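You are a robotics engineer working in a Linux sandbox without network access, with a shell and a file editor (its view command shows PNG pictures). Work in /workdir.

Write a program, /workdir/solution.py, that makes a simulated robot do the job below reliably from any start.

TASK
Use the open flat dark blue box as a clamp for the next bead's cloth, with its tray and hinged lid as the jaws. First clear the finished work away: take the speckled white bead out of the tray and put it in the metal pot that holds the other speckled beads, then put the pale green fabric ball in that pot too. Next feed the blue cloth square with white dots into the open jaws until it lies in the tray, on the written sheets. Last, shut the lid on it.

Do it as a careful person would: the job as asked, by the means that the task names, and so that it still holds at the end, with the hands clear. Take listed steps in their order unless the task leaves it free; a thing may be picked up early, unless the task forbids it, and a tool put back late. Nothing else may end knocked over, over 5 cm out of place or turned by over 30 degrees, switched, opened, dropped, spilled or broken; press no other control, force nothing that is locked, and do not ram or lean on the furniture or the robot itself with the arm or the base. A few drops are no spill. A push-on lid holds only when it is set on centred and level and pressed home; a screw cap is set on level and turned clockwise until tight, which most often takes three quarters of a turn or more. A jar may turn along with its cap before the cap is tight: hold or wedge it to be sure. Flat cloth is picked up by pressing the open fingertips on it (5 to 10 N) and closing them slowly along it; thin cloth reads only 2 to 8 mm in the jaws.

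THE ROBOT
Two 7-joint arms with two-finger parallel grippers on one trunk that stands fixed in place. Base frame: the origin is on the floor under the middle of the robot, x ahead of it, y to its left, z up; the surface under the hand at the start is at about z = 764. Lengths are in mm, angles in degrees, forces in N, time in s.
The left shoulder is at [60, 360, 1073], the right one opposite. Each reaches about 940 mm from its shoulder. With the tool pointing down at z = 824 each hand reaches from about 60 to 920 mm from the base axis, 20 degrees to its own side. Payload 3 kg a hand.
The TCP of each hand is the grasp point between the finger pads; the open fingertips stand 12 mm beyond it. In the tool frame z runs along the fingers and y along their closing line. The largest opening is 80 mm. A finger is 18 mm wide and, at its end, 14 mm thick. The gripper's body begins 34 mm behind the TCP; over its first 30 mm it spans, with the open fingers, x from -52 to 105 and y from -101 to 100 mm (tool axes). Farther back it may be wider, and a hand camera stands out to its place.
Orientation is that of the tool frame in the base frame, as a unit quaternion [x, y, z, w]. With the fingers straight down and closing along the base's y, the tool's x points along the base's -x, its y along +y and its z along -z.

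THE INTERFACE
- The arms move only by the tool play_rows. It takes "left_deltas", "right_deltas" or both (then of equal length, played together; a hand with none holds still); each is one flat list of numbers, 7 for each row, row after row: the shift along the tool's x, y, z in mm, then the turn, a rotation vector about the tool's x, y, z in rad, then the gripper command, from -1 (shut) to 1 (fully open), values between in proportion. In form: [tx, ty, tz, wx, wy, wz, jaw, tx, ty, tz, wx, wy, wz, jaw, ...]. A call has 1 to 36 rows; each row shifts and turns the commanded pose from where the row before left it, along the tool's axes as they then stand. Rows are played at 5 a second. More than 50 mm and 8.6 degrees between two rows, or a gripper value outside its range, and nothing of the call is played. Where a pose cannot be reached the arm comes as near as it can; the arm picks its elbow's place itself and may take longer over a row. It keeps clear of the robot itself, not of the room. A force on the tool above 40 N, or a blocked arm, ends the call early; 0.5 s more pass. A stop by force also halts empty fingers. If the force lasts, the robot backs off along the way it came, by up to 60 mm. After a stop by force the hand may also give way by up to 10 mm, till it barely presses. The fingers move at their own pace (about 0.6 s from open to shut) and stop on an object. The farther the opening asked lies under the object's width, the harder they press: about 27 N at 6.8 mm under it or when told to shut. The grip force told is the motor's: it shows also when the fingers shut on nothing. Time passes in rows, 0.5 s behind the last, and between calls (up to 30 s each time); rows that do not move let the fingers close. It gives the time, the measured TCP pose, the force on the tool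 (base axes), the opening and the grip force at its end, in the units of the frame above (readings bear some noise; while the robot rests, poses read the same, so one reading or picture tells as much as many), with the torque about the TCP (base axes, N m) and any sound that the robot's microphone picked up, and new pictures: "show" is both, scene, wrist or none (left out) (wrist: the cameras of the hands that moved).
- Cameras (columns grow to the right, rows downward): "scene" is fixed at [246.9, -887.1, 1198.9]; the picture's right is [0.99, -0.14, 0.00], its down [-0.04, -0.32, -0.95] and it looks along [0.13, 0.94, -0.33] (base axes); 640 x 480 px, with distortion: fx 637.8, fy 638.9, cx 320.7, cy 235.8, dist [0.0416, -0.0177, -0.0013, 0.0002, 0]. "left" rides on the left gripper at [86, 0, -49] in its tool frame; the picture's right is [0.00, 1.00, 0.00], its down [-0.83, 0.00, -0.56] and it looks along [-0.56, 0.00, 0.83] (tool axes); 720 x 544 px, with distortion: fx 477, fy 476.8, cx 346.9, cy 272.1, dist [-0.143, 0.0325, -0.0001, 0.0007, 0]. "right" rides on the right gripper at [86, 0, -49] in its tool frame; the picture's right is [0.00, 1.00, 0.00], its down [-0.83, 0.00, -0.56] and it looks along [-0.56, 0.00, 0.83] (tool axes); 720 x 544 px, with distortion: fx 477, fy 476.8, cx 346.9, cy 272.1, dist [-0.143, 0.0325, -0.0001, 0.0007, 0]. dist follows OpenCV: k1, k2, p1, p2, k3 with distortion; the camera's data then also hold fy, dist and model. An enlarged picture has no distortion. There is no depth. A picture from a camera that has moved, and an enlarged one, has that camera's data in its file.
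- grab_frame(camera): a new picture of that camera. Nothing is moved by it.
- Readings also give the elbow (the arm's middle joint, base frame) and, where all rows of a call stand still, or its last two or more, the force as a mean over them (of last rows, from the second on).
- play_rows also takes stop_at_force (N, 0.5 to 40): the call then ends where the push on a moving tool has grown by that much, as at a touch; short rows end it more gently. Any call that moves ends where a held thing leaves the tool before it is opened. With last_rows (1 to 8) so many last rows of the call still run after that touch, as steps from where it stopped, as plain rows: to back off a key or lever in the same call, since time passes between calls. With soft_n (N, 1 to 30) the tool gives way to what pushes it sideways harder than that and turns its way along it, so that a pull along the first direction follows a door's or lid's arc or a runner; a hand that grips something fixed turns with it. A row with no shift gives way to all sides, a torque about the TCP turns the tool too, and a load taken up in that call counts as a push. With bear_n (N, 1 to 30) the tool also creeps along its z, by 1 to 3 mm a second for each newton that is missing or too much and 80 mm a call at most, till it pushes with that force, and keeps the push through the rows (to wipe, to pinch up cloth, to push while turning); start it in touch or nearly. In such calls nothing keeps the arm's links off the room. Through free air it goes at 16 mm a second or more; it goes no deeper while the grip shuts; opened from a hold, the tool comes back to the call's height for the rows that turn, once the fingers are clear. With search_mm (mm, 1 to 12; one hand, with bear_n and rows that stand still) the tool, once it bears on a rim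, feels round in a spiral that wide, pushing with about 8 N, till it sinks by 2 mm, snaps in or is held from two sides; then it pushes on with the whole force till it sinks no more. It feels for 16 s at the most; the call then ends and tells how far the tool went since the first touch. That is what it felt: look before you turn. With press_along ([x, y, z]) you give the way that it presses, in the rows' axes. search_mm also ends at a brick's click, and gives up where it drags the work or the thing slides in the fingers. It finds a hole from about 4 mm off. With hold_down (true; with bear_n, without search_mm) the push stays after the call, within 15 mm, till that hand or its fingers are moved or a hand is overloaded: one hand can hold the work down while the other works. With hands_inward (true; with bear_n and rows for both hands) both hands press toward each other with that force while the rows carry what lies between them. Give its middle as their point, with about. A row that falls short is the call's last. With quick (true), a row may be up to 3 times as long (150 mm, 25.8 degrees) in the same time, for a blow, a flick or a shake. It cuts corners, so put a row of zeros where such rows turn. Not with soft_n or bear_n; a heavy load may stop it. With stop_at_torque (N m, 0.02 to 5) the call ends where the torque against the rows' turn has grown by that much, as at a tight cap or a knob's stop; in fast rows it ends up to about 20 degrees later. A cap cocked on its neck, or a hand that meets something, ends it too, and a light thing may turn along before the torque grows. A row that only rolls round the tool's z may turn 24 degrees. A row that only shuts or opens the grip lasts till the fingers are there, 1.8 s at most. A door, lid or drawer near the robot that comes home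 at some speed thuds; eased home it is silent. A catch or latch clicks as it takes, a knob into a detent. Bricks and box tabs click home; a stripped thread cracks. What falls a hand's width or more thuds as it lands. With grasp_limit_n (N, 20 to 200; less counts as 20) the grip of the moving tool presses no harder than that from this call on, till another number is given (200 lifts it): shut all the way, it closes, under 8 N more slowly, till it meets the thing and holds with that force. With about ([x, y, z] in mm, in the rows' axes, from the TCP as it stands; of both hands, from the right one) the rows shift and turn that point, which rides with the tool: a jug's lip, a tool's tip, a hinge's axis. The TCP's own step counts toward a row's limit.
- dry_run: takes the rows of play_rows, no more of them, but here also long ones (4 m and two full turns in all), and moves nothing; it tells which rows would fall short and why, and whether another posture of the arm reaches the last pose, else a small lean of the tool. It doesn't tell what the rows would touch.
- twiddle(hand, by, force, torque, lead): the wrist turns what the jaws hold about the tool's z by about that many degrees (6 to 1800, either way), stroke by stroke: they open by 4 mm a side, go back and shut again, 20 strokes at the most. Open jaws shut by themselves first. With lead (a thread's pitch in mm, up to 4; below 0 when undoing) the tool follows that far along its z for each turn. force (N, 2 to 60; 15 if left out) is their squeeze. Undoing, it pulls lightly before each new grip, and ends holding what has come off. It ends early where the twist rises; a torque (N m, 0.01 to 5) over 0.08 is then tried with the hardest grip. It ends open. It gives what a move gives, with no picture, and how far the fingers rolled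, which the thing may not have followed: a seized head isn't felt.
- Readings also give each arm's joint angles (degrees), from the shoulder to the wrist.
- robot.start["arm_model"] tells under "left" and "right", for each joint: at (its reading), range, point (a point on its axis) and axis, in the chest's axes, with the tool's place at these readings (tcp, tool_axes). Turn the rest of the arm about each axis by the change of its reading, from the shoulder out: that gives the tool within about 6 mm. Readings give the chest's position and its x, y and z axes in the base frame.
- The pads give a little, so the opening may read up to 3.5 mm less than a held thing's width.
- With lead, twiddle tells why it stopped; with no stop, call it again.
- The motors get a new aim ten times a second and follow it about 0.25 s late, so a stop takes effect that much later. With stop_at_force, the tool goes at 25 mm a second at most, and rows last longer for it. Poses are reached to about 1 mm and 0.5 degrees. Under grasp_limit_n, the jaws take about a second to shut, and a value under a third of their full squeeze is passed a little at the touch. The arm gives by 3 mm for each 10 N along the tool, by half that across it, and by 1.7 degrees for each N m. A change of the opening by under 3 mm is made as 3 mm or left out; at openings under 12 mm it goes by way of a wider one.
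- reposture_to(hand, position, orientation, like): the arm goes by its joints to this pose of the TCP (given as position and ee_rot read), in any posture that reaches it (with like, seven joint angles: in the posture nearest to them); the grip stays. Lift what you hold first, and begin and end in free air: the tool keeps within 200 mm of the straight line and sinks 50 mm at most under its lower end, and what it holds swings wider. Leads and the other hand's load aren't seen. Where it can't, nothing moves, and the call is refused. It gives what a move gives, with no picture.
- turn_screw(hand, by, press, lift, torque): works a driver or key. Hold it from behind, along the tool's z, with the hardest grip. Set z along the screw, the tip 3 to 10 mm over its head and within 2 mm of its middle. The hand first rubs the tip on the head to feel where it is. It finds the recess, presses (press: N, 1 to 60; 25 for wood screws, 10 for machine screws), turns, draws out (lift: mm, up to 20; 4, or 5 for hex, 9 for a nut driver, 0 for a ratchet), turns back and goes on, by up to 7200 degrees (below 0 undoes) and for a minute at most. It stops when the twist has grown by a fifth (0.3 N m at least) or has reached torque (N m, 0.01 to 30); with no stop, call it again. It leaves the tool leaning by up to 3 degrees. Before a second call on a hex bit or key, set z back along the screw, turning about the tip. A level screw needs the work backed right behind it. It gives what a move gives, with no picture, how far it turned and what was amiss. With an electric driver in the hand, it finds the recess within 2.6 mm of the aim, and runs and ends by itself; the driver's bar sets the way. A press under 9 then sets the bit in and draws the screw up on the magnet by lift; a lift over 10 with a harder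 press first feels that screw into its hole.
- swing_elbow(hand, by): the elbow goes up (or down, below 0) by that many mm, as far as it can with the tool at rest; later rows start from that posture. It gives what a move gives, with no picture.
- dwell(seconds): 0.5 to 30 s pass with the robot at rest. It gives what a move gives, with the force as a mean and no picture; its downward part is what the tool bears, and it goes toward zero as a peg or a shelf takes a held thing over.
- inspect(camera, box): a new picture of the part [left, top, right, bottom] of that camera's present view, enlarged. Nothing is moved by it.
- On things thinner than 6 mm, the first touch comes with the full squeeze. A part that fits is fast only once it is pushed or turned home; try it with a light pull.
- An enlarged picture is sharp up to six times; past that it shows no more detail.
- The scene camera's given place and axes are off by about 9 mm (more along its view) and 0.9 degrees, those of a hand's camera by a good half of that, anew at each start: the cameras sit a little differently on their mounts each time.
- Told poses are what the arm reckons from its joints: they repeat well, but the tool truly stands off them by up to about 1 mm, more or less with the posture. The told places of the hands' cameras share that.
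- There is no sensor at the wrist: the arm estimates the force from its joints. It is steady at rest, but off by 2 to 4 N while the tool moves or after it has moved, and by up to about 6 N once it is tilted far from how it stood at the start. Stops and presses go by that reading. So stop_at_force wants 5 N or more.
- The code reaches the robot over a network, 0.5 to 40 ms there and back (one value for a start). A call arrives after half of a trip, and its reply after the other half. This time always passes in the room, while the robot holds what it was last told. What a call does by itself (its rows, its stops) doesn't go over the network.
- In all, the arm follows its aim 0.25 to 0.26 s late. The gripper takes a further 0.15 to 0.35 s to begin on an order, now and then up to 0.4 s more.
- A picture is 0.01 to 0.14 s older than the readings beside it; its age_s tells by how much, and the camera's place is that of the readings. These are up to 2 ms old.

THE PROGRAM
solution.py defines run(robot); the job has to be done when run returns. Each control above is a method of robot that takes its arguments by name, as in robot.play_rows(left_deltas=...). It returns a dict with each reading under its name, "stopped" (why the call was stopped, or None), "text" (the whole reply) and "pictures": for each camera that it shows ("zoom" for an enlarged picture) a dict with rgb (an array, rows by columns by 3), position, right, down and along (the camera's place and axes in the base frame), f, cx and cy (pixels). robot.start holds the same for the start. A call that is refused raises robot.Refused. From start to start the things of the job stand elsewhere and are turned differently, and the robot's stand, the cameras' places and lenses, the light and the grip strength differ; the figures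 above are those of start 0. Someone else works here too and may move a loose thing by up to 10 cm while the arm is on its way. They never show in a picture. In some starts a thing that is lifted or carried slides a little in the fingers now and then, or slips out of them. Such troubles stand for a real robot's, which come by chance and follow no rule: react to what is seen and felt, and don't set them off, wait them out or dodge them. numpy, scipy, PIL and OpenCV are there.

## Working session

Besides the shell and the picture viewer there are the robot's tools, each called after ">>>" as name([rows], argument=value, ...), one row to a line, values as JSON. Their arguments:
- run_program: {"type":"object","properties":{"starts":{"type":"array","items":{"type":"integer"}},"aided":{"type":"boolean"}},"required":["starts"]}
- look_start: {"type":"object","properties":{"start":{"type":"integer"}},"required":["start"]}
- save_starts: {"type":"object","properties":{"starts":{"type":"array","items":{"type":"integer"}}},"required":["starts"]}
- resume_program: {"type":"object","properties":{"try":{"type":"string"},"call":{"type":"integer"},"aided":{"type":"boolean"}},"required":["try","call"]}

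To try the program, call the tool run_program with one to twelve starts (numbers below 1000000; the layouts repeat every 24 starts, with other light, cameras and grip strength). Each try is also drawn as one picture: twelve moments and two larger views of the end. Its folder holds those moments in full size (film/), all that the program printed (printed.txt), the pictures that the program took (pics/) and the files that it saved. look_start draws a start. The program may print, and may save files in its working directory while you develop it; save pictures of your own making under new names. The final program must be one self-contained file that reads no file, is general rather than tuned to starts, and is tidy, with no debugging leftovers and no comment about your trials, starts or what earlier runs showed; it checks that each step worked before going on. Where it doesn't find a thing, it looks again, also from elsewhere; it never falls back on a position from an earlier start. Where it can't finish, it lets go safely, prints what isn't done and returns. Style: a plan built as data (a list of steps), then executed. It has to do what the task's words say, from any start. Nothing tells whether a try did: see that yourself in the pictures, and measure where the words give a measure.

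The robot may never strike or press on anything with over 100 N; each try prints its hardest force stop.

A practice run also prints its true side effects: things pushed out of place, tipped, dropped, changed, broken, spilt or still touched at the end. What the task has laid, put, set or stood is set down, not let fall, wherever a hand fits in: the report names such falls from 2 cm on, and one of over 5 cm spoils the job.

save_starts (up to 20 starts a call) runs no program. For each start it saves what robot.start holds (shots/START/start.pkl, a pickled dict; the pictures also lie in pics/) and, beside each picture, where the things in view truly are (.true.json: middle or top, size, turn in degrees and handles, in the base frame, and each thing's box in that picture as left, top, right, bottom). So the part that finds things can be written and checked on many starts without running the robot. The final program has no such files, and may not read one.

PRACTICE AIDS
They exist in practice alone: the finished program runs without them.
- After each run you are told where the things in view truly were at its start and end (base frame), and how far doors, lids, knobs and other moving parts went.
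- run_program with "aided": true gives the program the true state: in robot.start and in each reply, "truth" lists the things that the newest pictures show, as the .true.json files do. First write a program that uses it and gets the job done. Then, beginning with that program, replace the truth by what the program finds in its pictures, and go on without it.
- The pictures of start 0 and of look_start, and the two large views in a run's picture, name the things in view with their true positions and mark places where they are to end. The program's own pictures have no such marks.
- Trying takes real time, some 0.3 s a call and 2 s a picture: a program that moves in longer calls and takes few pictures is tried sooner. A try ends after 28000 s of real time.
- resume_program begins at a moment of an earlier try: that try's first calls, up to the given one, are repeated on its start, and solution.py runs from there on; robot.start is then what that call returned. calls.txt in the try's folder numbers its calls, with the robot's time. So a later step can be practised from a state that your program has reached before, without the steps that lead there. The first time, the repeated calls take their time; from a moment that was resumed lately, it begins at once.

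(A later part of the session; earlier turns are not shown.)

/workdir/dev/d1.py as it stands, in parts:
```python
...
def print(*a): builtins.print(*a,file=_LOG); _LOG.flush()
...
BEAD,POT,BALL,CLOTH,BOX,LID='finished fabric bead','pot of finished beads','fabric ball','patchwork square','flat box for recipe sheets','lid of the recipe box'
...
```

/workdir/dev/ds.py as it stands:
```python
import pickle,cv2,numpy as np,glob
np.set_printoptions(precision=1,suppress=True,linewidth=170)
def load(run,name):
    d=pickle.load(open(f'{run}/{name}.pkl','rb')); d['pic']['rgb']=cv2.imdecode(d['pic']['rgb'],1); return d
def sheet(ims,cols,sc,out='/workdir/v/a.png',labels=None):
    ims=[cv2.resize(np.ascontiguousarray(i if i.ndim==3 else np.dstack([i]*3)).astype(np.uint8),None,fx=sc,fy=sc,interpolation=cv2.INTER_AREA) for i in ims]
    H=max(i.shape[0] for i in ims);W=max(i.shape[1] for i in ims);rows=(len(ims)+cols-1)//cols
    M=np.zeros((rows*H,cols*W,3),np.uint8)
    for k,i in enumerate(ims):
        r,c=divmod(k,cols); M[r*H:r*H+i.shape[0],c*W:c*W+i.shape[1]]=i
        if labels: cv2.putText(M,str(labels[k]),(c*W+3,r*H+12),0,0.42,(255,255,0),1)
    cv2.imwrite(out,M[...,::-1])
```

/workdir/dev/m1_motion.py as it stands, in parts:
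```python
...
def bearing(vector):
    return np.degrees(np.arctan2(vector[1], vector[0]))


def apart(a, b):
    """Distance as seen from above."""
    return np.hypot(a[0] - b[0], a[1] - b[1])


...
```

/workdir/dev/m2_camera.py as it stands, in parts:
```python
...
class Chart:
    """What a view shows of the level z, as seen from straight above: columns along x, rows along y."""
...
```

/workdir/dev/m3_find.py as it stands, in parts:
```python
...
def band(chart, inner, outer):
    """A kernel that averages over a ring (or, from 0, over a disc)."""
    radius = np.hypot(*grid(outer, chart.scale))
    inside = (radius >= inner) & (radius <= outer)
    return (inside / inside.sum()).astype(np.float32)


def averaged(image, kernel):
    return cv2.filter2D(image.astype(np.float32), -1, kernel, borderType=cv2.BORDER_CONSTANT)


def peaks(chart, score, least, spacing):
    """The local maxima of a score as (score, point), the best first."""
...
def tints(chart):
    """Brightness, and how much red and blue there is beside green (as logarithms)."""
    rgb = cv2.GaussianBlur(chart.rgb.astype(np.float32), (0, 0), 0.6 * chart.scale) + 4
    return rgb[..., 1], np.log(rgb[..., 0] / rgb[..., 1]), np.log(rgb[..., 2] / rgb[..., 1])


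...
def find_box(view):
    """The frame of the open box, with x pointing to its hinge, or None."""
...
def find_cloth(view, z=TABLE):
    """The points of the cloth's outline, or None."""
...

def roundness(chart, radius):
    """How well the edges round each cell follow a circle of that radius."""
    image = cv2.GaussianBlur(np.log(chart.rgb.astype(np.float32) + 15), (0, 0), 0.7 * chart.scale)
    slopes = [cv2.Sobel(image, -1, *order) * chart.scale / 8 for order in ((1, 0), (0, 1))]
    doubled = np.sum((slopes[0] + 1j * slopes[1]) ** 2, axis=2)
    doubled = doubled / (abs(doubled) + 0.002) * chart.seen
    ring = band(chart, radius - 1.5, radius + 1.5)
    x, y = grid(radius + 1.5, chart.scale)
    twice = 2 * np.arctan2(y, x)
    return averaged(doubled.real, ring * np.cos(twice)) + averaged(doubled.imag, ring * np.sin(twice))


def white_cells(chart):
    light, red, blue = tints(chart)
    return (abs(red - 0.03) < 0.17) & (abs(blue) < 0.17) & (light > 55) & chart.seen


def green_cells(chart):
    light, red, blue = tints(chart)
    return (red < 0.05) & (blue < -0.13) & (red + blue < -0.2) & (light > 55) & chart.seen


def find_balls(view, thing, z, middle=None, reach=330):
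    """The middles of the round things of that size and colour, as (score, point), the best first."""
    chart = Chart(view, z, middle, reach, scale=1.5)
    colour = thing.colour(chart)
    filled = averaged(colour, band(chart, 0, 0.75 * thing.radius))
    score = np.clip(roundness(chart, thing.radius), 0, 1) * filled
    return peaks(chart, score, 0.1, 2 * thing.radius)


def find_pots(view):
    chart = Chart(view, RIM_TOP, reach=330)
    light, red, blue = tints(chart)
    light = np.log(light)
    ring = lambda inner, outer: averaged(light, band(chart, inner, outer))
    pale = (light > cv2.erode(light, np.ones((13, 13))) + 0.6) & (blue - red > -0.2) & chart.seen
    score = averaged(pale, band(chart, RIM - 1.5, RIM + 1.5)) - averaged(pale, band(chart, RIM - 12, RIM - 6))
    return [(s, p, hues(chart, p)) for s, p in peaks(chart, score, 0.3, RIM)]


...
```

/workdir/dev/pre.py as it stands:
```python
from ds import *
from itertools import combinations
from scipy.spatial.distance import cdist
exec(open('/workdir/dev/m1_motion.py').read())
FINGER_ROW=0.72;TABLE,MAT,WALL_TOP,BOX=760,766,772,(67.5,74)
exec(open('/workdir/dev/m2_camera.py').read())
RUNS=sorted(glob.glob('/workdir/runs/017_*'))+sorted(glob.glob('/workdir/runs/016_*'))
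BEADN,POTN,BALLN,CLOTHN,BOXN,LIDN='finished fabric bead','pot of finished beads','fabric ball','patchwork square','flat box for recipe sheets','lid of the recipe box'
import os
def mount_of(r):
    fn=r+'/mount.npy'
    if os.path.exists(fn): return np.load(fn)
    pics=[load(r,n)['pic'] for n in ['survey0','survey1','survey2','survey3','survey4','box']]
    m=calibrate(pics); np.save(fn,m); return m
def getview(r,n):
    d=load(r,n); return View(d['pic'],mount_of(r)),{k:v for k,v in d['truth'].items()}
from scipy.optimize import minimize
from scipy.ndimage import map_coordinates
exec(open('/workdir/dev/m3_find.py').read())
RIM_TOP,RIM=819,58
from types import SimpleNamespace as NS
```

View /workdir/v/a.png

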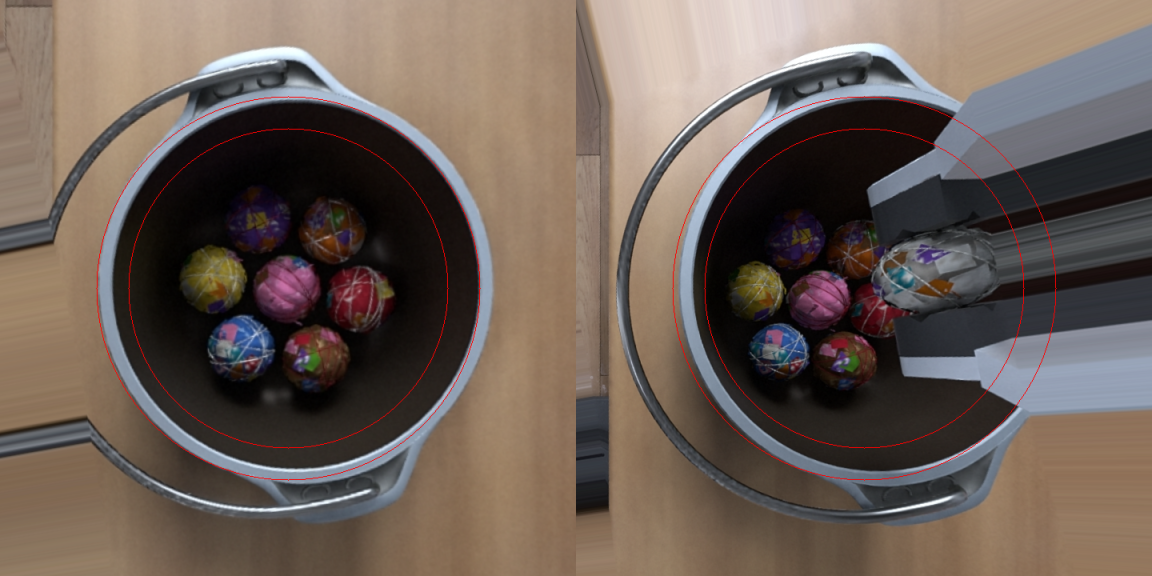

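```bash
cd /workdir/dev; sed -i 's/RIM_TOP,RIM=819,58/RIM_TOP,RIM=819,59/' pre.py; cat > t.py <<'E'
from pre import *
BEAD=NS(radius=12.5,colour=white_cells); BALL=NS(radius=17.5,colour=green_cells)
fal=[]
for th,key,views in [(BEAD,BEADN,['survey0','survey1','survey2','survey3','survey4','box','beadhover','box2','ball','beaddone','balldone']),(BALL,BALLN,['survey0','survey1','survey2','survey3','survey4','box','ball','ballhover','beaddone','balldone'])]:
  for n in views:
    tr=[];fa=[];er=[]
    for r in RUNS:
        v,T=getview(r,n); z=777 if th is BEAD else 781
        c=np.array(T[key]['centre']) if key in T else np.array(getview(r,'survey4')[1][key]['centre'])
        if n.endswith('done'): z=797; c=np.array(T[POTN]['centre'])
        L=find_balls(v,th,z); tol=45 if n.endswith('done') else 8
        t=[(s,p) for s,p in L if apart(p,c)<tol]; f=[(s,p) for s,p in L if apart(p,c)>=tol]
        tr.append(t[0][0] if t else 0); fa.append(f[0][0] if f else 0)
        if t and tol==8: er.append(t[0][1][:2]-c[:2])
        if f and f[0][0]>0.17: fal.append((f'{key[-4:]} {n} {f[0][0]:.2f}',Chart(v,z,f[0][1],30,2).rgb))
    print(key[-4:],n,'T',(np.array(tr)*100).astype(int),'F',(np.array(fa)*100).astype(int),np.mean(er,0) if er else '',np.std(er,0) if er else '')
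if fal: sheet([f[1] for f in fal][:60],12,1.2,labels=[f[0] for f in fal])
E
time python t.py
```

```text
bead survey0 T [ 0 42 38 38  0  0  0  0  0  0  0] F [23 42 29 41 33 38 36 42 33 38 23] [-2.6 -4. ] [1.4 0.8]
bead survey1 T [40 45 36 46 40 42  0  0 36 45 46] F [43 42 40 41 41 39 42 42 41 42 47] [ 1.1 -3.5] [1.6 2.1]
bead survey2 T [0 0 0 0 0 0 0 0 0 0 0] F [43 40 40 41 40 37 41 43 43 43 41]  
bead survey3 T [46 46 43 45 51 47 49 46 44 47 49] F [46 39 45 41 43 43 47 44 32 32 34] [-0.8  1.8] [1.6 1.9]
bead survey4 T [ 0  0  0  0  0  0  0 38 36  0  0] F [33 49 74 54 31 43 32 36 32 32 40] [0.2 1.9] [0.5 0.1]
bead box T [41 41 43 44 42 37 46 47 43 40 40] F [32 32 32 32 31 33 32 32 31 32 34] [-0.5  1.2] [1.7 2.8]
bead beadhover T [37 36 43 39 39 41 41 38 41 41 38] F [31 32 33 32 31 32 32 31 31 31 33] [-0.  -0.1] [2.8 1.4]
bead box2 T [0 0 0 0 0 0 0 0 0 0 0] F [33 33 32 31 32 33 32 33 32 32 33]  
bead ball T [0 0 0 0 0 0 0 0 0 0 0] F [45 45 44 45 44 39 44 45 44 43 43]  
bead beaddone T [55 53 50 73 42 58 55 42 55 53 60] F [10 26 11 16 34 32 34 24 14 28 32]  
bead balldone T [59 49 52 74 41 79 62 60 52 52 79] F [12 25 13 16 34 33 32 26 16 27 31]  
ball survey0 T [0 0 0 0 0 0 0 0 0 0 0] F [ 0  0  0  0  0  0  0  0 20 26 26]  
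ball survey1 T [ 0 24 31 25  0  0  0  0  0 22 16] F [26 26 27 25 24 26 26 26 25 22 27] [-0.7 -1.8] [1.3 0.9]
ball survey2 T [31 30 27 30 31 25 35 36 32 31 36] F [32 34 29 33 26 37 28 34 26 41 23] [0.8 1. ] [2.4 1.5]
ball survey3 T [0 0 0 0 0 0 0 0 0 0 0] F [ 0  0  0  0  0  0  0  0 23 24 22]  
ball survey4 T [0 0 0 0 0 0 0 0 0 0 0] F [32 28 28 27 17 24 22 32 20 31 23]  
ball box T [0 0 0 0 0 0 0 0 0 0 0] F [19 24 24 28 25 21 24 21 14 18 22]  
ball ball T [41 39 35 39 40 40 37 36 38 40 34] F [33 32 30 32 31 31 30 30 30 30 30] [0.6 0.9] [1.7 1.1]
ball ballhover T [39 16 35 36 38 37 39 42 41 37 40] F [ 0 11  0  0  0  0 11 11  0 11  0] [ 0.2 -1.2] [1.1 1.1]
ball beaddone T [0 0 0 0 0 0 0 0 0 0 0] F [ 0  0  0  0  0 18 18  0  0  0 18]  
ball balldone T [59 62 58 48 48 69 61 53 65 55 67] F [ 0  0  0  0  0 17 19  0  0  0 19]  
real	0m50.096s
user	0m46.241s
sys	0m4.934s
```

View /workdir/v/a.png

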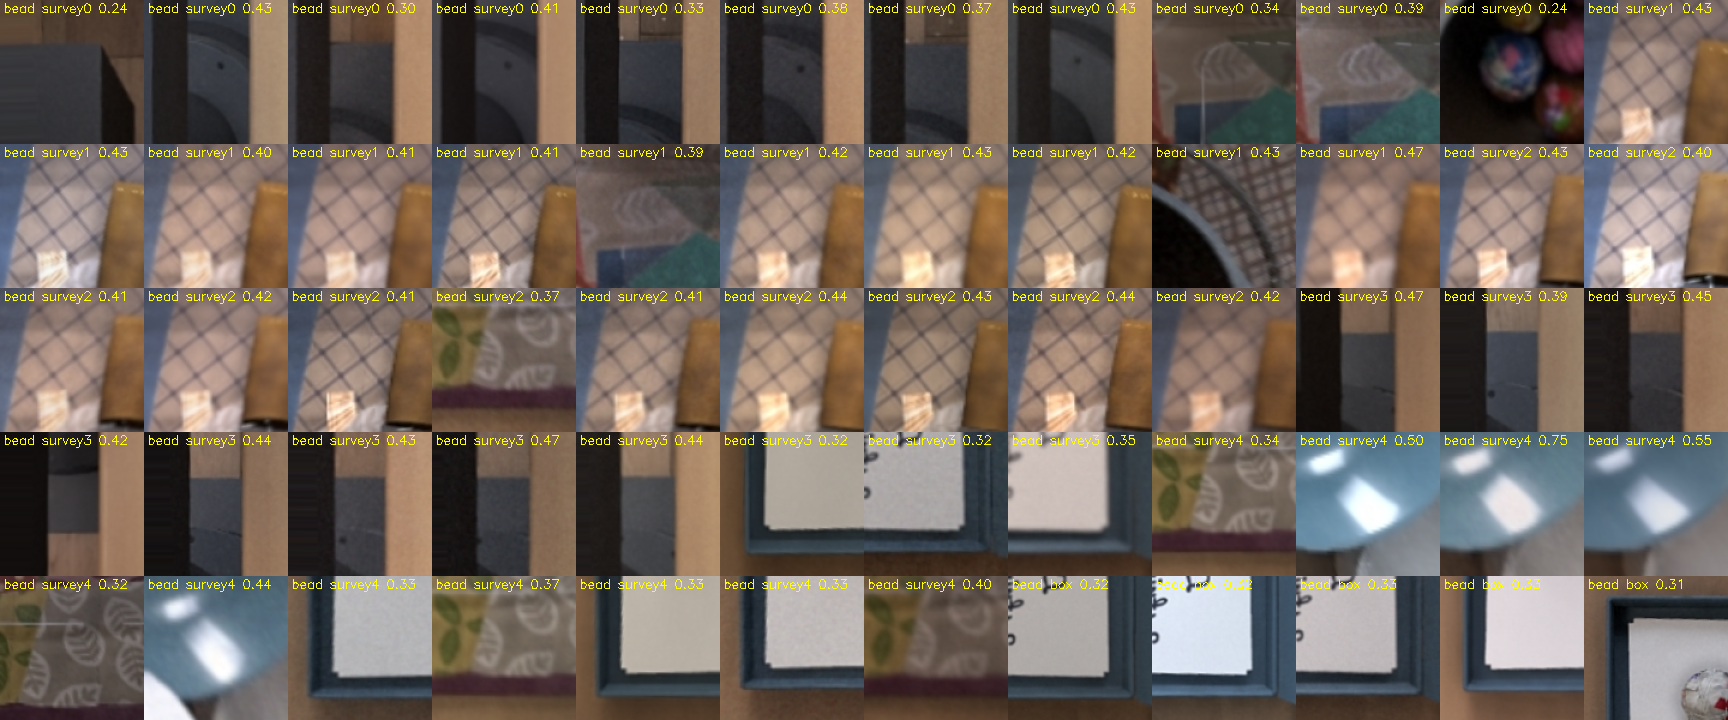

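```bash
cd /workdir/dev; cat > t.py <<'E'
from pre import *
ims=[]
for r in [RUNS[0],RUNS[1],RUNS[8]]:
  for n in ['survey1','survey2','ball']:
    v,T=getview(r,n); ch=Chart(v,781,T[BALLN]['centre'],200,1.5)
    out=(ch.rgb*0.8).astype(np.uint8); g=green_cells(ch); out[g]=(ch.rgb[g]*[0.2,1.2,0.2]).clip(0,255)
    ims.append(out)
sheet(ims,5,0.62)
E
python t.py
```

```text
(no output)
```

View /workdir/v/a.png

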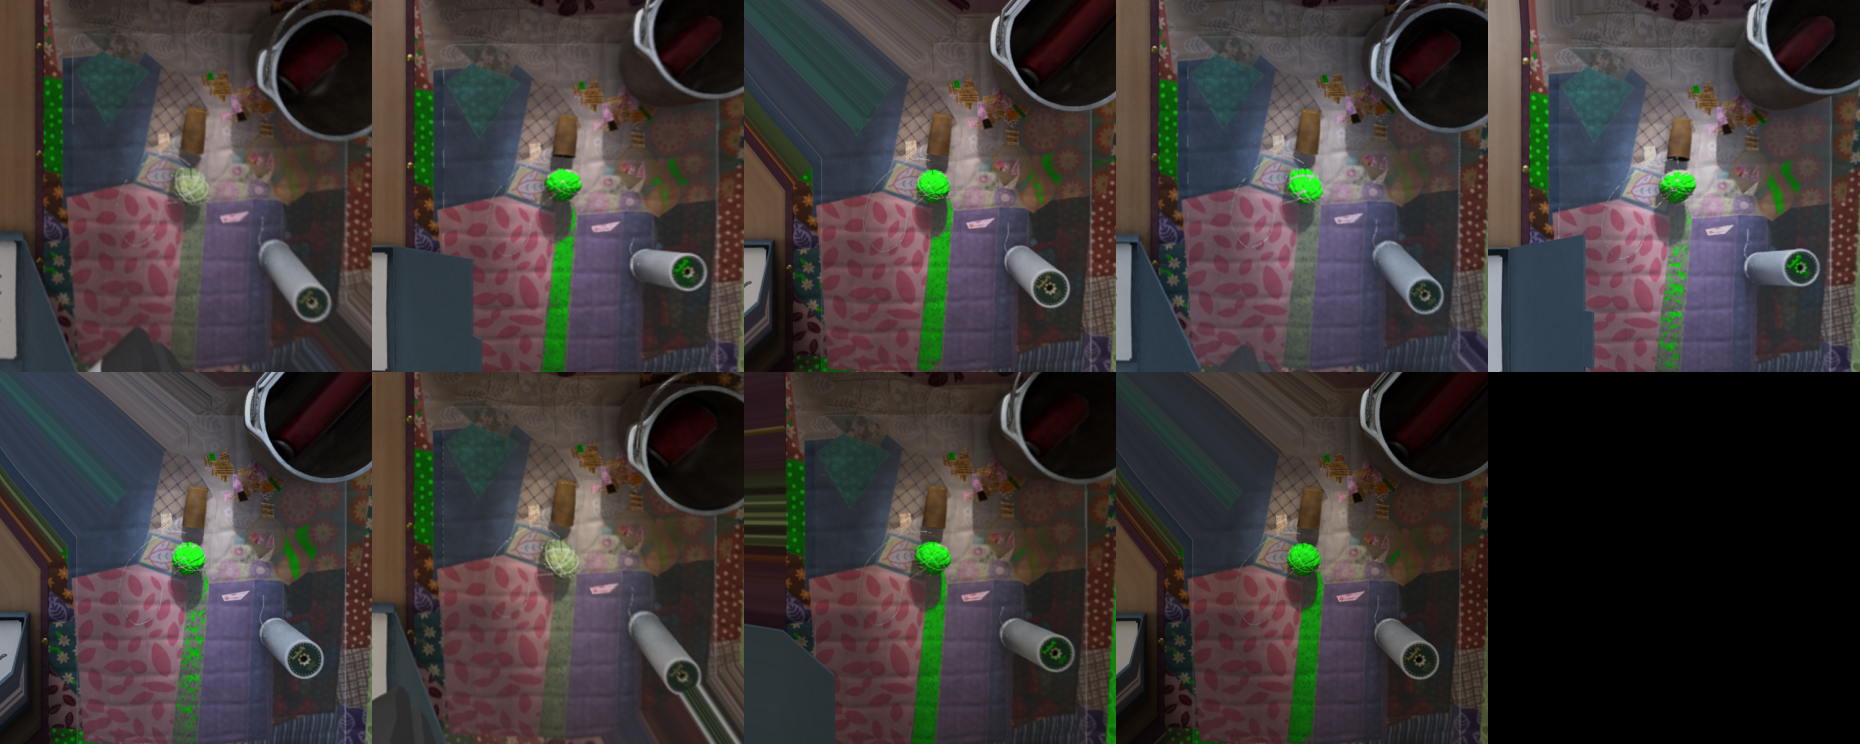

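```bash
cd /workdir/dev; cat > t.py <<'E'
from pre import *
def contour_score(chart,radius,eps):
    image = cv2.GaussianBlur(np.log(chart.rgb.astype(np.float32) + 15), (0, 0), 0.8 * chart.scale)
    gx,gy=[cv2.Sobel(image, -1, *order) * chart.scale / 8 for order in ((1, 0), (0, 1))]
    xx,xy,yy=[cv2.GaussianBlur(np.sum(a,2),(0,0),0.8*chart.scale) for a in (gx*gx,gx*gy,gy*gy)]
    n=xx+yy+eps; S=[]
    for a in np.arange(24)*np.pi/12:
        al=((xx-yy)*np.cos(2*a)+2*xy*np.sin(2*a))/n*chart.seen
        M=np.float32([[1,0,-radius*chart.scale*np.cos(a)],[0,1,-radius*chart.scale*np.sin(a)]])
        S.append(cv2.warpAffine(al.astype(np.float32),M,al.shape[::-1]))
    return np.array(S)
for key,n,z,rads in [(BEADN,'box',777,(12,12.5,13)),(BEADN,'survey3',777,(12,13)),(BALLN,'ball',781,(16.5,17.5,18.5))]:
  for rad in rads:
    for eps in (0.001,0.005):
        tr=[];fa=[];er=[]
        for r in RUNS:
            v,T=getview(r,n); c=np.array(T[key]['centre'],float); off=find_box(getview(r,'box')[0]).centre[:2]-T[BOXN]['centre'][:2]
            ch=Chart(v,z,c,100,1.5); S=contour_score(ch,rad,eps); sc=S.mean(0)
            L=peaks(ch,sc,0.0,20); t=[(s,p) for s,p in L if apart(p,c)<8]; f=[(s,p) for s,p in L if apart(p,c)>=8]
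            tr.append(t[0][0] if t else 0); fa.append(f[0][0]); 
            if t: er.append(t[0][1][:2]-c[:2]-off)
        print(key[-4:],n,rad,eps,'T',(np.array(tr)*100).astype(int),'F',(np.array(fa)*100).astype(int),np.mean(er,0),np.std(er,0))
E
time python t.py
```

```text
bead box 12 0.001 T [52 60 53 55 58 50 57 58 52 53  0] F [40 41 41 41 43 40 41 41 41 42 56] [-0.7  2. ] [0.7 4.1]
bead box 12 0.005 T [45 46 46 47 46 40 45 47 46 43  0] F [35 36 35 36 39 35 35 36 37 37 43] [0.  2.9] [0.5 1.6]
bead box 12.5 0.001 T [56 59 59 59 58 51 61 63 58 57 57] F [42 43 43 43 44 43 43 43 43 44 43] [-0.2  0.7] [0.7 2.1]
bead box 12.5 0.005 T [48 45 52 51 47 42 51 52 51 48 47] F [38 39 38 38 41 38 38 39 39 39 37] [0.  1.1] [0.3 0.9]
bead box 13 0.001 T [64 62 64 69 60 56 66 67 67 64 62] F [42 44 44 44 44 44 44 44 44 44 44] [-0.1  0.5] [0.3 1.1]
bead box 13 0.005 T [55 50 55 59 52 46 55 56 58 55 51] F [38 40 39 40 41 40 39 39 40 39 39] [-0.1  0.4] [0.4 0.8]
bead survey3 12 0.001 T [53 57 50 52 64 55 59 54 54 58 56] F [39 42 45 40 41 40 41 39 40 39 41] [-0.8  1.1] [1.  2.1]
bead survey3 12 0.005 T [43 48 43 44 53 45 47 42 44 50 43] F [35 35 37 35 37 35 36 34 35 35 35] [-0.9  1.6] [0.6 1. ]
bead survey3 13 0.001 T [62 60 57 62 66 55 63 61 64 67 60] F [44 44 44 44 43 44 45 44 44 43 45] [-0.6  1. ] [0.7 1.5]
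bead survey3 13 0.005 T [51 51 47 52 54 43 49 49 54 58 46] F [39 39 39 40 40 39 40 39 40 39 40] [-0.6  1.1] [0.6 1.4]
ball ball 16.5 0.001 T [53 49 51 50 49 54 49 51 47 50 52] F [47 46 48 48 50 45 47 48 49 43 47] [ 2.6 -1.2] [0.6 0.8]
ball ball 16.5 0.005 T [47 43 45 45 44 50 45 45 42 44 46] F [42 39 40 41 48 40 43 42 40 42 39] [ 2.4 -1.2] [0.5 0.8]
ball ball 17.5 0.001 T [53 51 46 50 50 50 48 46 47 50 43] F [51 50 50 50 52 50 49 51 51 47 51] [0.3 1. ] [1.  1.4]
ball ball 17.5 0.005 T [47 44 39 43 44 44 42 38 43 44 38] F [42 40 42 42 47 43 42 42 43 40 43] [0.4 0.8] [1.  1.3]
ball ball 18.5 0.001 T [55 52 49 48 51 50 49 48 47 52 46] F [57 52 57 54 52 56 55 57 54 53 58] [0.3 1. ] [0.5 0.7]
ball ball 18.5 0.005 T [46 44 40 41 43 42 42 40 41 45 38] F [48 45 47 45 43 48 46 47 45 43 48] [0.3 1. ] [0.5 0.7]
real	1m7.615s
user	1m6.633s
sys	0m0.311s
```

```bash
cd /workdir/dev; python - <<'E'
s=open('m3_find.py').read()
a=s.index("def roundness"); 
s=s[:a]+'''def roundness(chart, radius):
    """How well the edges round each cell follow a circle of that radius, from 0 to 1."""
    def smooth(image):
        return cv2.GaussianBlur(image, (0, 0), 0.8 * chart.scale)

    image = smooth(np.log(chart.rgb.astype(np.float32) + 15))
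    gx, gy = (cv2.Sobel(image, -1, *order) * (chart.scale / 8) for order in ((1, 0), (0, 1)))
    xx, xy, yy = (smooth(np.sum(product, axis=2)) for product in (gx * gx, gx * gy, gy * gy))
    weight, total = chart.seen / (xx + yy + 0.002), 0
    for angle in np.arange(24) * np.pi / 12:
        radial = ((xx - yy) * np.cos(2 * angle) + 2 * xy * np.sin(2 * angle)) * weight
        shift = -radius * chart.scale * np.array([[np.cos(angle)], [np.sin(angle)]])
        total = total + cv2.warpAffine(radial.astype(np.float32), np.hstack([np.eye(2), shift]), radial.shape)
    return np.clip(total / 24, 0, 1)


def bead_score(chart, radius):
    """A white disc with coloured speckles."""
    light, red, blue = tints(chart)
    tint = np.hypot(red - 0.03, blue)
    disc = band(chart, 0, 0.85 * radius)
    white = averaged((tint < 0.2) & (light > 60) & chart.seen, disc)
    speckled = averaged(tint > 0.35, disc)
    return roundness(chart, radius) * np.clip(white / 0.65, 0, 1) ** 2 * np.clip(speckled / 0.02, 0, 1)


def ball_score(chart, radius):
    """A pale green disc that stands out from what is round it."""
    light, red, blue = tints(chart)
    green = (red < 0.06) & (blue < -0.12) & (red + blue < -0.18) & (light > 55) & chart.seen
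    filled = averaged(green, band(chart, 0, 0.85 * radius)) - averaged(green, band(chart, radius + 3, radius + 9))
    return np.sqrt(roundness(chart, radius)) * np.clip(filled, 0, 1) ** 2


def find_balls(view, thing, z, middle=None, reach=330):
    """The middles of what looks like the round thing at that level, as (score, point), the best first."""
    chart = Chart(view, z, middle, reach, scale=1.25)
    return peaks(chart, thing.score(chart, thing.radius), 0.1, 2 * thing.radius)


def find_pot(view):
    """The middle of the pale rim round a dark inside with beads of several colours, or None."""
    chart = Chart(view, RIM_TOP, reach=330)
    light, red, blue = tints(chart)
    pale = (light > 1.8 * cv2.erode(light, np.ones((13, 13)))) & (blue - red > -0.2) & chart.seen
    rim = averaged(pale, band(chart, RIM - 1.5, RIM + 1.5)) - averaged(pale, band(chart, RIM - 12, RIM - 6))
    hue, saturation, value = cv2.split(cv2.cvtColor(cv2.GaussianBlur(chart.rgb, (0, 0), 1), cv2.COLOR_RGB2HSV))
    motley = averaged((saturation > 100) & (value > 35) & (hue > 15) & (hue < 165), band(chart, 0, RIM - 10))
    found = peaks(chart, rim * (motley > 0.008), 0.45, RIM)
    return found[0][1] if found else None
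'''
open('m3_find.py','w').write(s)
E
cat > t.py <<'E'
from pre import *
from multiprocessing import Pool
cv2.setNumThreads(1)
BEAD=NS(radius=13.2,score=bead_score); BALL=NS(radius=18,score=ball_score)
def job(a):
    k,n=a; th,key=(BEAD,BEADN) if k==0 else (BALL,BALLN)
    tr=[];fa=[];er=[];fal=[]
    for r in RUNS:
        v,T=getview(r,n); z=777 if th is BEAD else 781
        c=np.array(T[key]['centre']) if key in T else np.array(getview(r,'survey4')[1][key]['centre'])
        if n.endswith('done'): z=797; c=np.array(T[POTN]['centre'])
        L=find_balls(v,th,z); tol=45 if n.endswith('done') else 8
        t=[(s,p) for s,p in L if apart(p,c)<tol]; f=[(s,p) for s,p in L if apart(p,c)>=tol]
        tr.append(t[0][0] if t else 0); fa.append(f[0][0] if f else 0)
        if t and tol==8:
            v0,T0=getview(r,'box'); er.append(t[0][1][:2]-c[:2]-(find_box(v0).centre[:2]-T0[BOXN]['centre'][:2]))
        if f and f[0][0]>0.3: fal.append((f'{key[-4:]} {n} {f[0][0]:.2f}',Chart(v,z,f[0][1],30,2).rgb))
    return ' '.join(map(str,(key[-4:],n,'T',(np.array(tr)*100).astype(int),'F',(np.array(fa)*100).astype(int),np.mean(er,0) if er else '',np.std(er,0) if er else ''))),fal[:3]
for r in RUNS: mount_of(r)
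J=[(0,n) for n in ['survey0','survey1','survey2','survey3','survey4','box','beadhover','box2','ball','beaddone','balldone']]+[(1,n) for n in ['survey1','survey2','survey4','box','ball','ballhover','beaddone','balldone']]
fal=[]
for s,f in Pool(4).map(job,J): print(s); fal+=f
if fal: sheet([f[1] for f in fal][:36],12,1.2,labels=[f[0] for f in fal])
E
nproc; time python t.py
```

```text
2
bead survey0 T [ 0 39 21 34  0  0  0  0  0  0  0] F [10 24 20 18 11 11  0  0 19 26 19] [ 0.7 -4.1] [0.9 1.6]
bead survey1 T [58 68 55 68 57 62 60 40 52 65 60] F [31 36 37 37 26 32 29 32 28 31 33] [ 1.  -3.7] [0.5 1.1]
bead survey2 T [0 0 0 0 0 0 0 0 0 0 0] F [43 42 42 40 44 40 41 32 31 44 35]  
bead survey3 T [59 57 53 59 64 50 58 58 62 65 55] F [14 32 16 17 28 18 25 13 16 29 24] [-0.5  1. ] [0.8 1.5]
bead survey4 T [ 0  0  0  0  0  0  0 66 67  0  0] F [42 42 44 41 45 40 39 41 27 40 37] [-0.6  0.4] [0.1 0.1]
bead box T [62 58 61 67 59 54 63 64 65 63 59] F [28 32 30 29 29 32 29 28  0 31 23] [0.  0.4] [0.3 0.9]
bead beadhover T [65 66 65 70 68 62 70 68 72 69 63] F [12 31 18 22 29 23 27 23 12 18 14] [-2.1 -0.2] [0.5 0.5]
bead box2 T [0 0 0 0 0 0 0 0 0 0 0] F [30 34 30 29 28 35 27 29  0 28 25]  
bead ball T [0 0 0 0 0 0 0 0 0 0 0] F [31 38 29 30 32 31 31 32 32 30 33]  
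bead beaddone T [70 71 77 81 60 81 74 56 68 81 79] F [14  0 13 13 19 23 24 21 14 23 18]  
bead balldone T [66 64 81 79 52 86 80 75 61 76 87] F [13  0 10 12 18 22 25 22 15 23 21]  
ball survey1 T [ 0 41 45 46  0  0  0  0  0 41 19] F [20 21 21 20 19 20 20 21 21 18 20] [-0.5 -1.5] [2.2 1.5]
ball survey2 T [58 52 46 56 59 51 65 60 58 56 54] F [20 29 20 31 17 23 20 21 21 21 19] [1.7 0.5] [1. 1.]
ball survey4 T [0 0 0 0 0 0 0 0 0 0 0] F [22 26 24 23 18 18 17 28 21 21 12]  
ball box T [0 0 0 0 0 0 0 0 0 0 0] F [17 27 21 33 31 21 24 24 13 17 22]  
ball ball T [60 57 52 56 61 57 59 59 61 63 50] F [19 12 14 14 21 15 17 19 23 20 15] [0.2 1.3] [0.6 0.8]
ball ballhover T [50 17 48 50 51 57 54 53 53 56 53] F [ 0  0  0  0  0 13  0  0  0 13  0] [-0.1 -0. ] [1.  1.7]
ball beaddone T [0 0 0 0 0 0 0 0 0 0 0] F [ 0  0  0  0  0 17 16  0  0  0 18]  
ball balldone T [82 68 66 68 56 77 77 69 83 72 73] F [ 0  0  0  0  0 17 17  0  0  0 19]  
real	0m42.126s
user	1m13.290s
sys	0m5.554s
```

View /workdir/v/a.png

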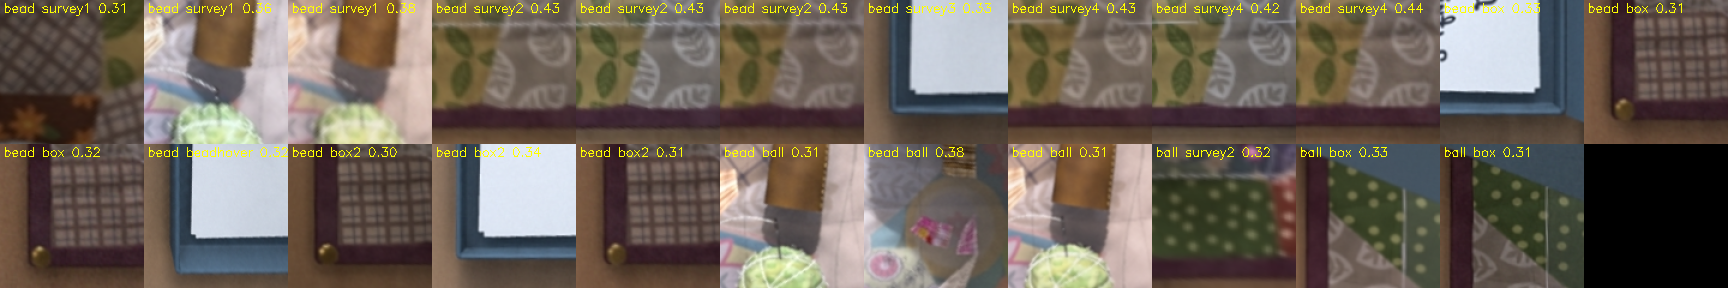

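```bash
cd /workdir/dev; cat > t.py <<'E'
from pre import *
ims=[];lab=[]
for n in ['lifted','over','laid','box3']:
    for r in [RUNS[0],RUNS[3],RUNS[5],RUNS[7]]:
        v,T=getview(r,n); ims.append(v.rgb); lab.append(r[-8:]+' '+n)
sheet(ims,4,0.6,labels=lab)
E
python t.py
```

```text
(no output)
```

View /workdir/v/a.png

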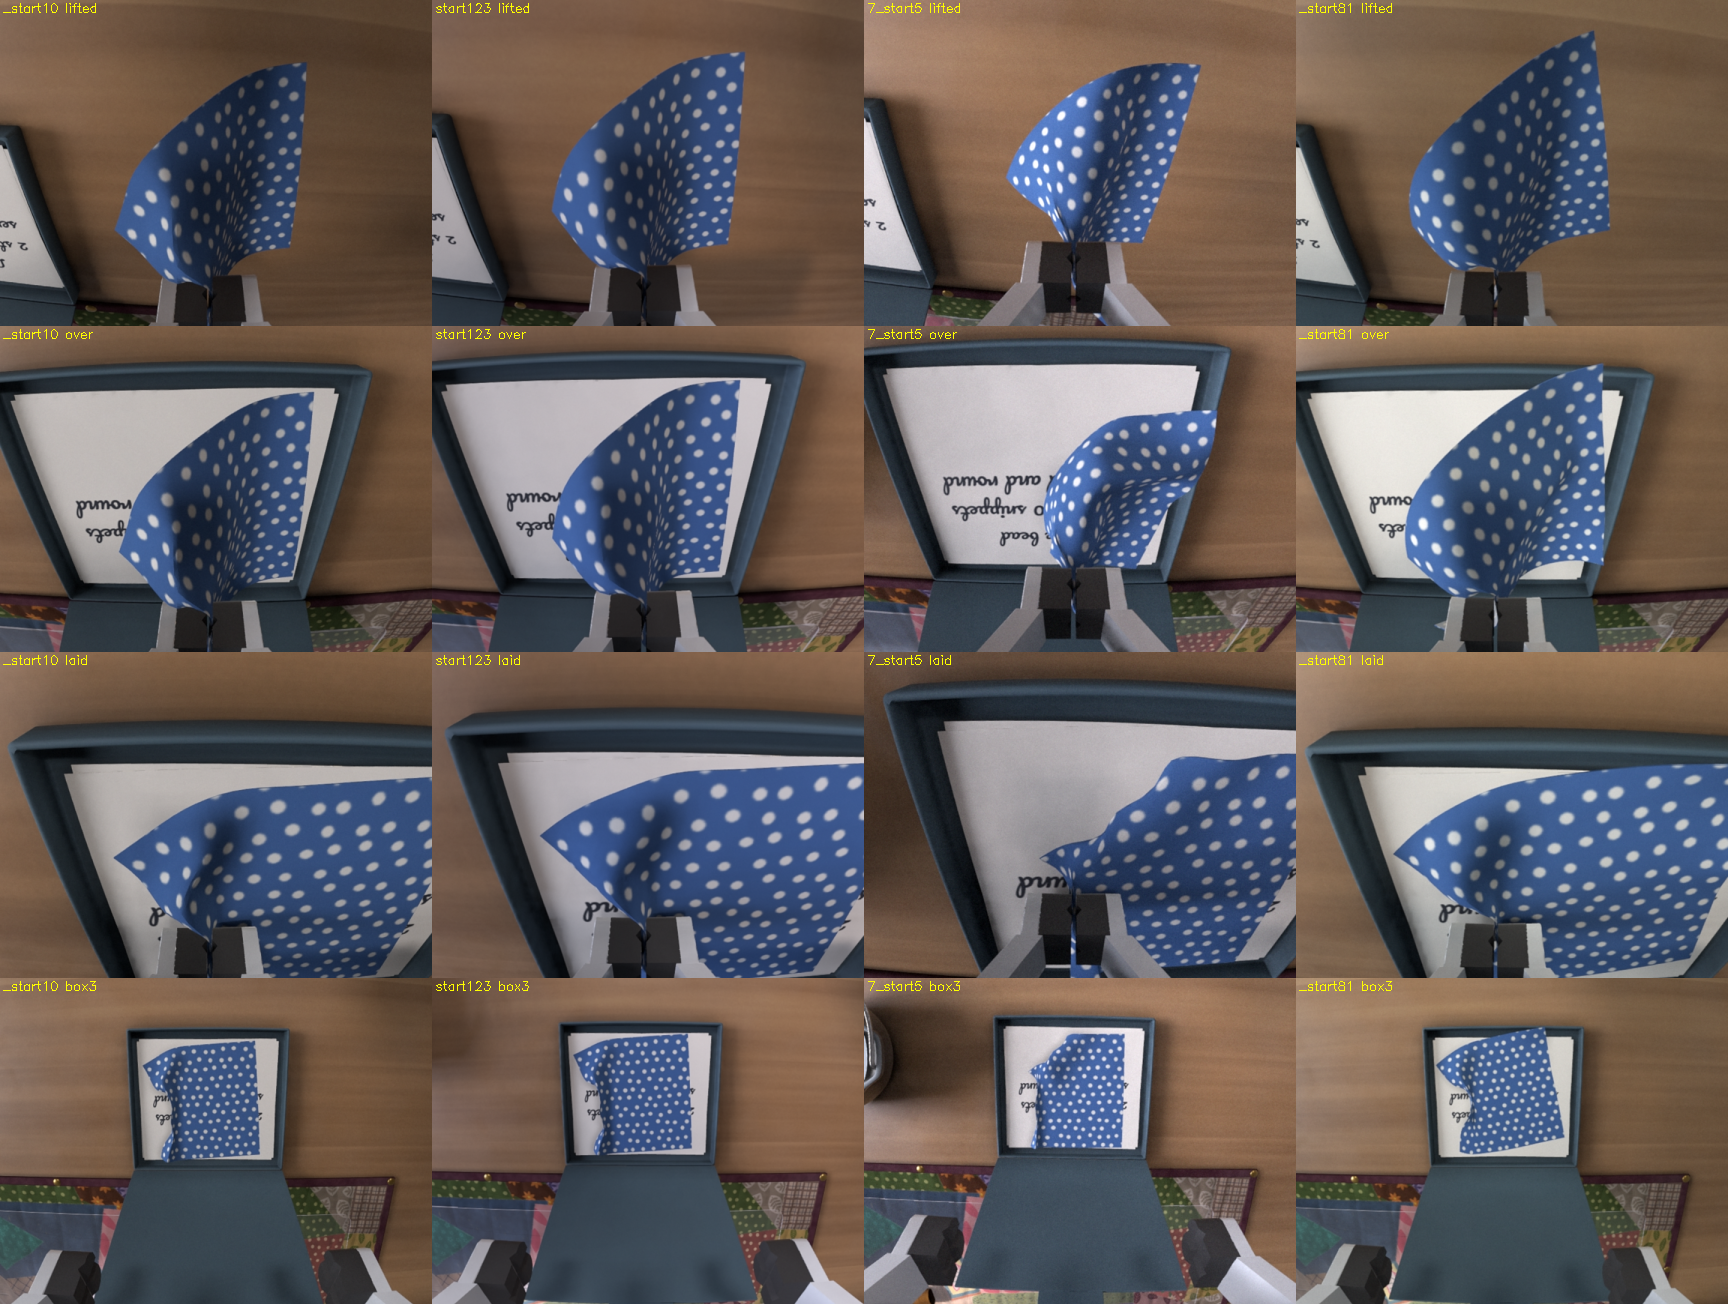

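```bash
cd /workdir/dev; cat > t.py <<'E'
from pre import *
def trailing(o,way):
    hull=cv2.convexHull(o[:,:2].astype(np.float32)); c=cv2.approxPolyDP(hull,2.0,True)[:,0]
    best=None
    for a,b in zip(c,np.roll(c,-1,0)):
        d=b-a; n=np.array([d[1],-d[0]])/np.linalg.norm(d)
        if n@((a+b)/2-c.mean(0))<0: n=-n
        if n@way>0.8 and (best is None or np.linalg.norm(d)>best[0]): best=(np.linalg.norm(d),(a+b)/2,bearing(n)-90)
    return best
for r in RUNS:
    s=[]
    for n,z in [('lifted',761),('over',765),('box3',765)]:
        v,T=getview(r,n); d=load(r,n); o=find_cloth(v,z); L,m,a=trailing(o,[0,1]); 
        ref=d['pos'][:2] if n!='box3' else load(r,'laid')['pos'][:2]
        yaw=bearing(-Rotation.from_quat(d['quat']).apply([1,0,0]))
        s.append(f'{n} L{L:.0f} {m-ref} {a-yaw:+.1f}')
    B=np.array(T[BOXN]['centre'])[:2]; c=np.array(T[CLOTHN]['own_corners'])[:,:2]-B
    print(r[-8:],' | '.join(s),c.astype(int).tolist(),T[CLOTHN]['lies_open'],'gap',d and load(r,'over')['gap'])
E
python t.py
```

```text
_start10 lifted L99 [-11.7  41.7] +5.3 | over L97 [-8.8 45.4] +5.0 | box3 L107 [-1.8 77.2] +4.0 [[-57, 44], [-34, -62], [55, -47], [53, 52]] 0.91 gap 1.7
start100 lifted L105 [-9.  40.4] +6.6 | over L105 [-4.8 41.7] +5.7 | box3 L108 [-3.8 76.8] +4.7 [[-57, 43], [-35, -62], [54, -43], [52, 52]] 0.92 gap 1.8
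start104 lifted L103 [-11.1  44.3] +2.7 | over L108 [-6.5 41.1] +4.4 | box3 L107 [-6.3 78.3] +3.7 [[-57, 45], [-37, -61], [54, -45], [53, 52]] 0.93 gap 1.8
start123 lifted L102 [-12.8  42.6] +6.4 | over L101 [-8.9 40.5] +4.9 | box3 L107 [-3.6 78.1] +3.9 [[-58, 43], [-38, -63], [54, -47], [52, 51]] 0.94 gap 1.6
_start35 lifted L91 [-17.5  43.8] +1.4 | over L52 [-32.6  54.6] +20.5 | box3 L106 [-6.6 75.8] +3.6 [[-56, 42], [-32, -63], [56, -42], [53, 49]] 0.88 gap 1.7
7_start5 lifted L101 [-2.5 47.8] -4.6 | over L62 [24.8 51.2] -20.3 | box3 L107 [ 0.1 78.4] +0.9 [[-53, 47], [-1, -21], [56, -42], [57, 50]] 0.8 gap 1.6
_start55 lifted L107 [-12.7  45.6] +7.6 | over L108 [-9.6 42.5] +5.7 | box3 L108 [-7.4 78.6] +5.8 [[-58, 42], [-36, -64], [56, -44], [52, 52]] 0.93 gap 1.8
_start81 lifted L106 [-24.7  47.6] +14.9 | over L110 [-16.3  51.3] +10.2 | box3 L105 [-17.5  81.5] +11.5 [[-66, 38], [-33, -64], [53, -44], [38, 61]] 0.94 gap 1.5
6_start0 lifted L95 [-11.7  44.9] +2.7 | over L99 [-6.5 41.9] +2.9 | box3 L106 [-3.7 76. ] +4.7 [[-58, 41], [-30, -62], [55, -44], [52, 51]] 0.89 gap 1.8
6_start2 lifted L107 [-12.3  44. ] +6.4 | over L109 [-8.5 43. ] +5.1 | box3 L107 [-8.8 78. ] +6.0 [[-60, 40], [-32, -64], [54, -45], [50, 52]] 0.91 gap 1.6
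6_start6 lifted L97 [-10.8  41.9] +3.6 | over L100 [-6.9 44.8] +5.0 | box3 L105 [-1.6 78.7] +2.7 [[-56, 47], [-38, -60], [53, -45], [54, 53]] 0.92 gap 1.6
```

```bash
cd /workdir/dev; cat > t.py <<'E'
from pre import *
np.set_printoptions(precision=2)
for r in [RUNS[1],RUNS[7],RUNS[2]]:
    v,T=getview(r,'ballhover'); ch=Chart(v,781,T[BALLN]['centre'],12,1.25); l,re,b=tints(ch)
    print(np.percentile(l,[5,25,50,75,95]),np.percentile(re,[5,25,50,75,95]),np.percentile(b,[5,25,50,75,95]))
E
python t.py
cat > m4_job.py <<'E'


def pale_green(view, **where):
    return find_round(view, BALL, **where)
E
python - <<'E'
s=open('/workdir/dev/m1_motion.py').read()
print(s[:200])
E
```

```text
[224.89 252.29 257.13 258.28 258.77] [-0.15 -0.08 -0.03 -0.01 -0.  ] [-0.33 -0.21 -0.14 -0.08 -0.04]
[198.8  222.45 236.73 246.77 254.88] [-0.11 -0.06 -0.03 -0.02 -0.01] [-0.5  -0.42 -0.35 -0.28 -0.19]
[173.54 198.41 209.67 217.84 223.32] [-0.1  -0.05 -0.02 -0.    0.01] [-0.43 -0.35 -0.28 -0.22 -0.15]
import cv2
import numpy as np
from scipy.optimize import least_squares
from scipy.spatial.transform import Rotation

UP = np.array([0.0, 0.0, 1.0])
TIP = 12.0                  # the fingertips stand t
```

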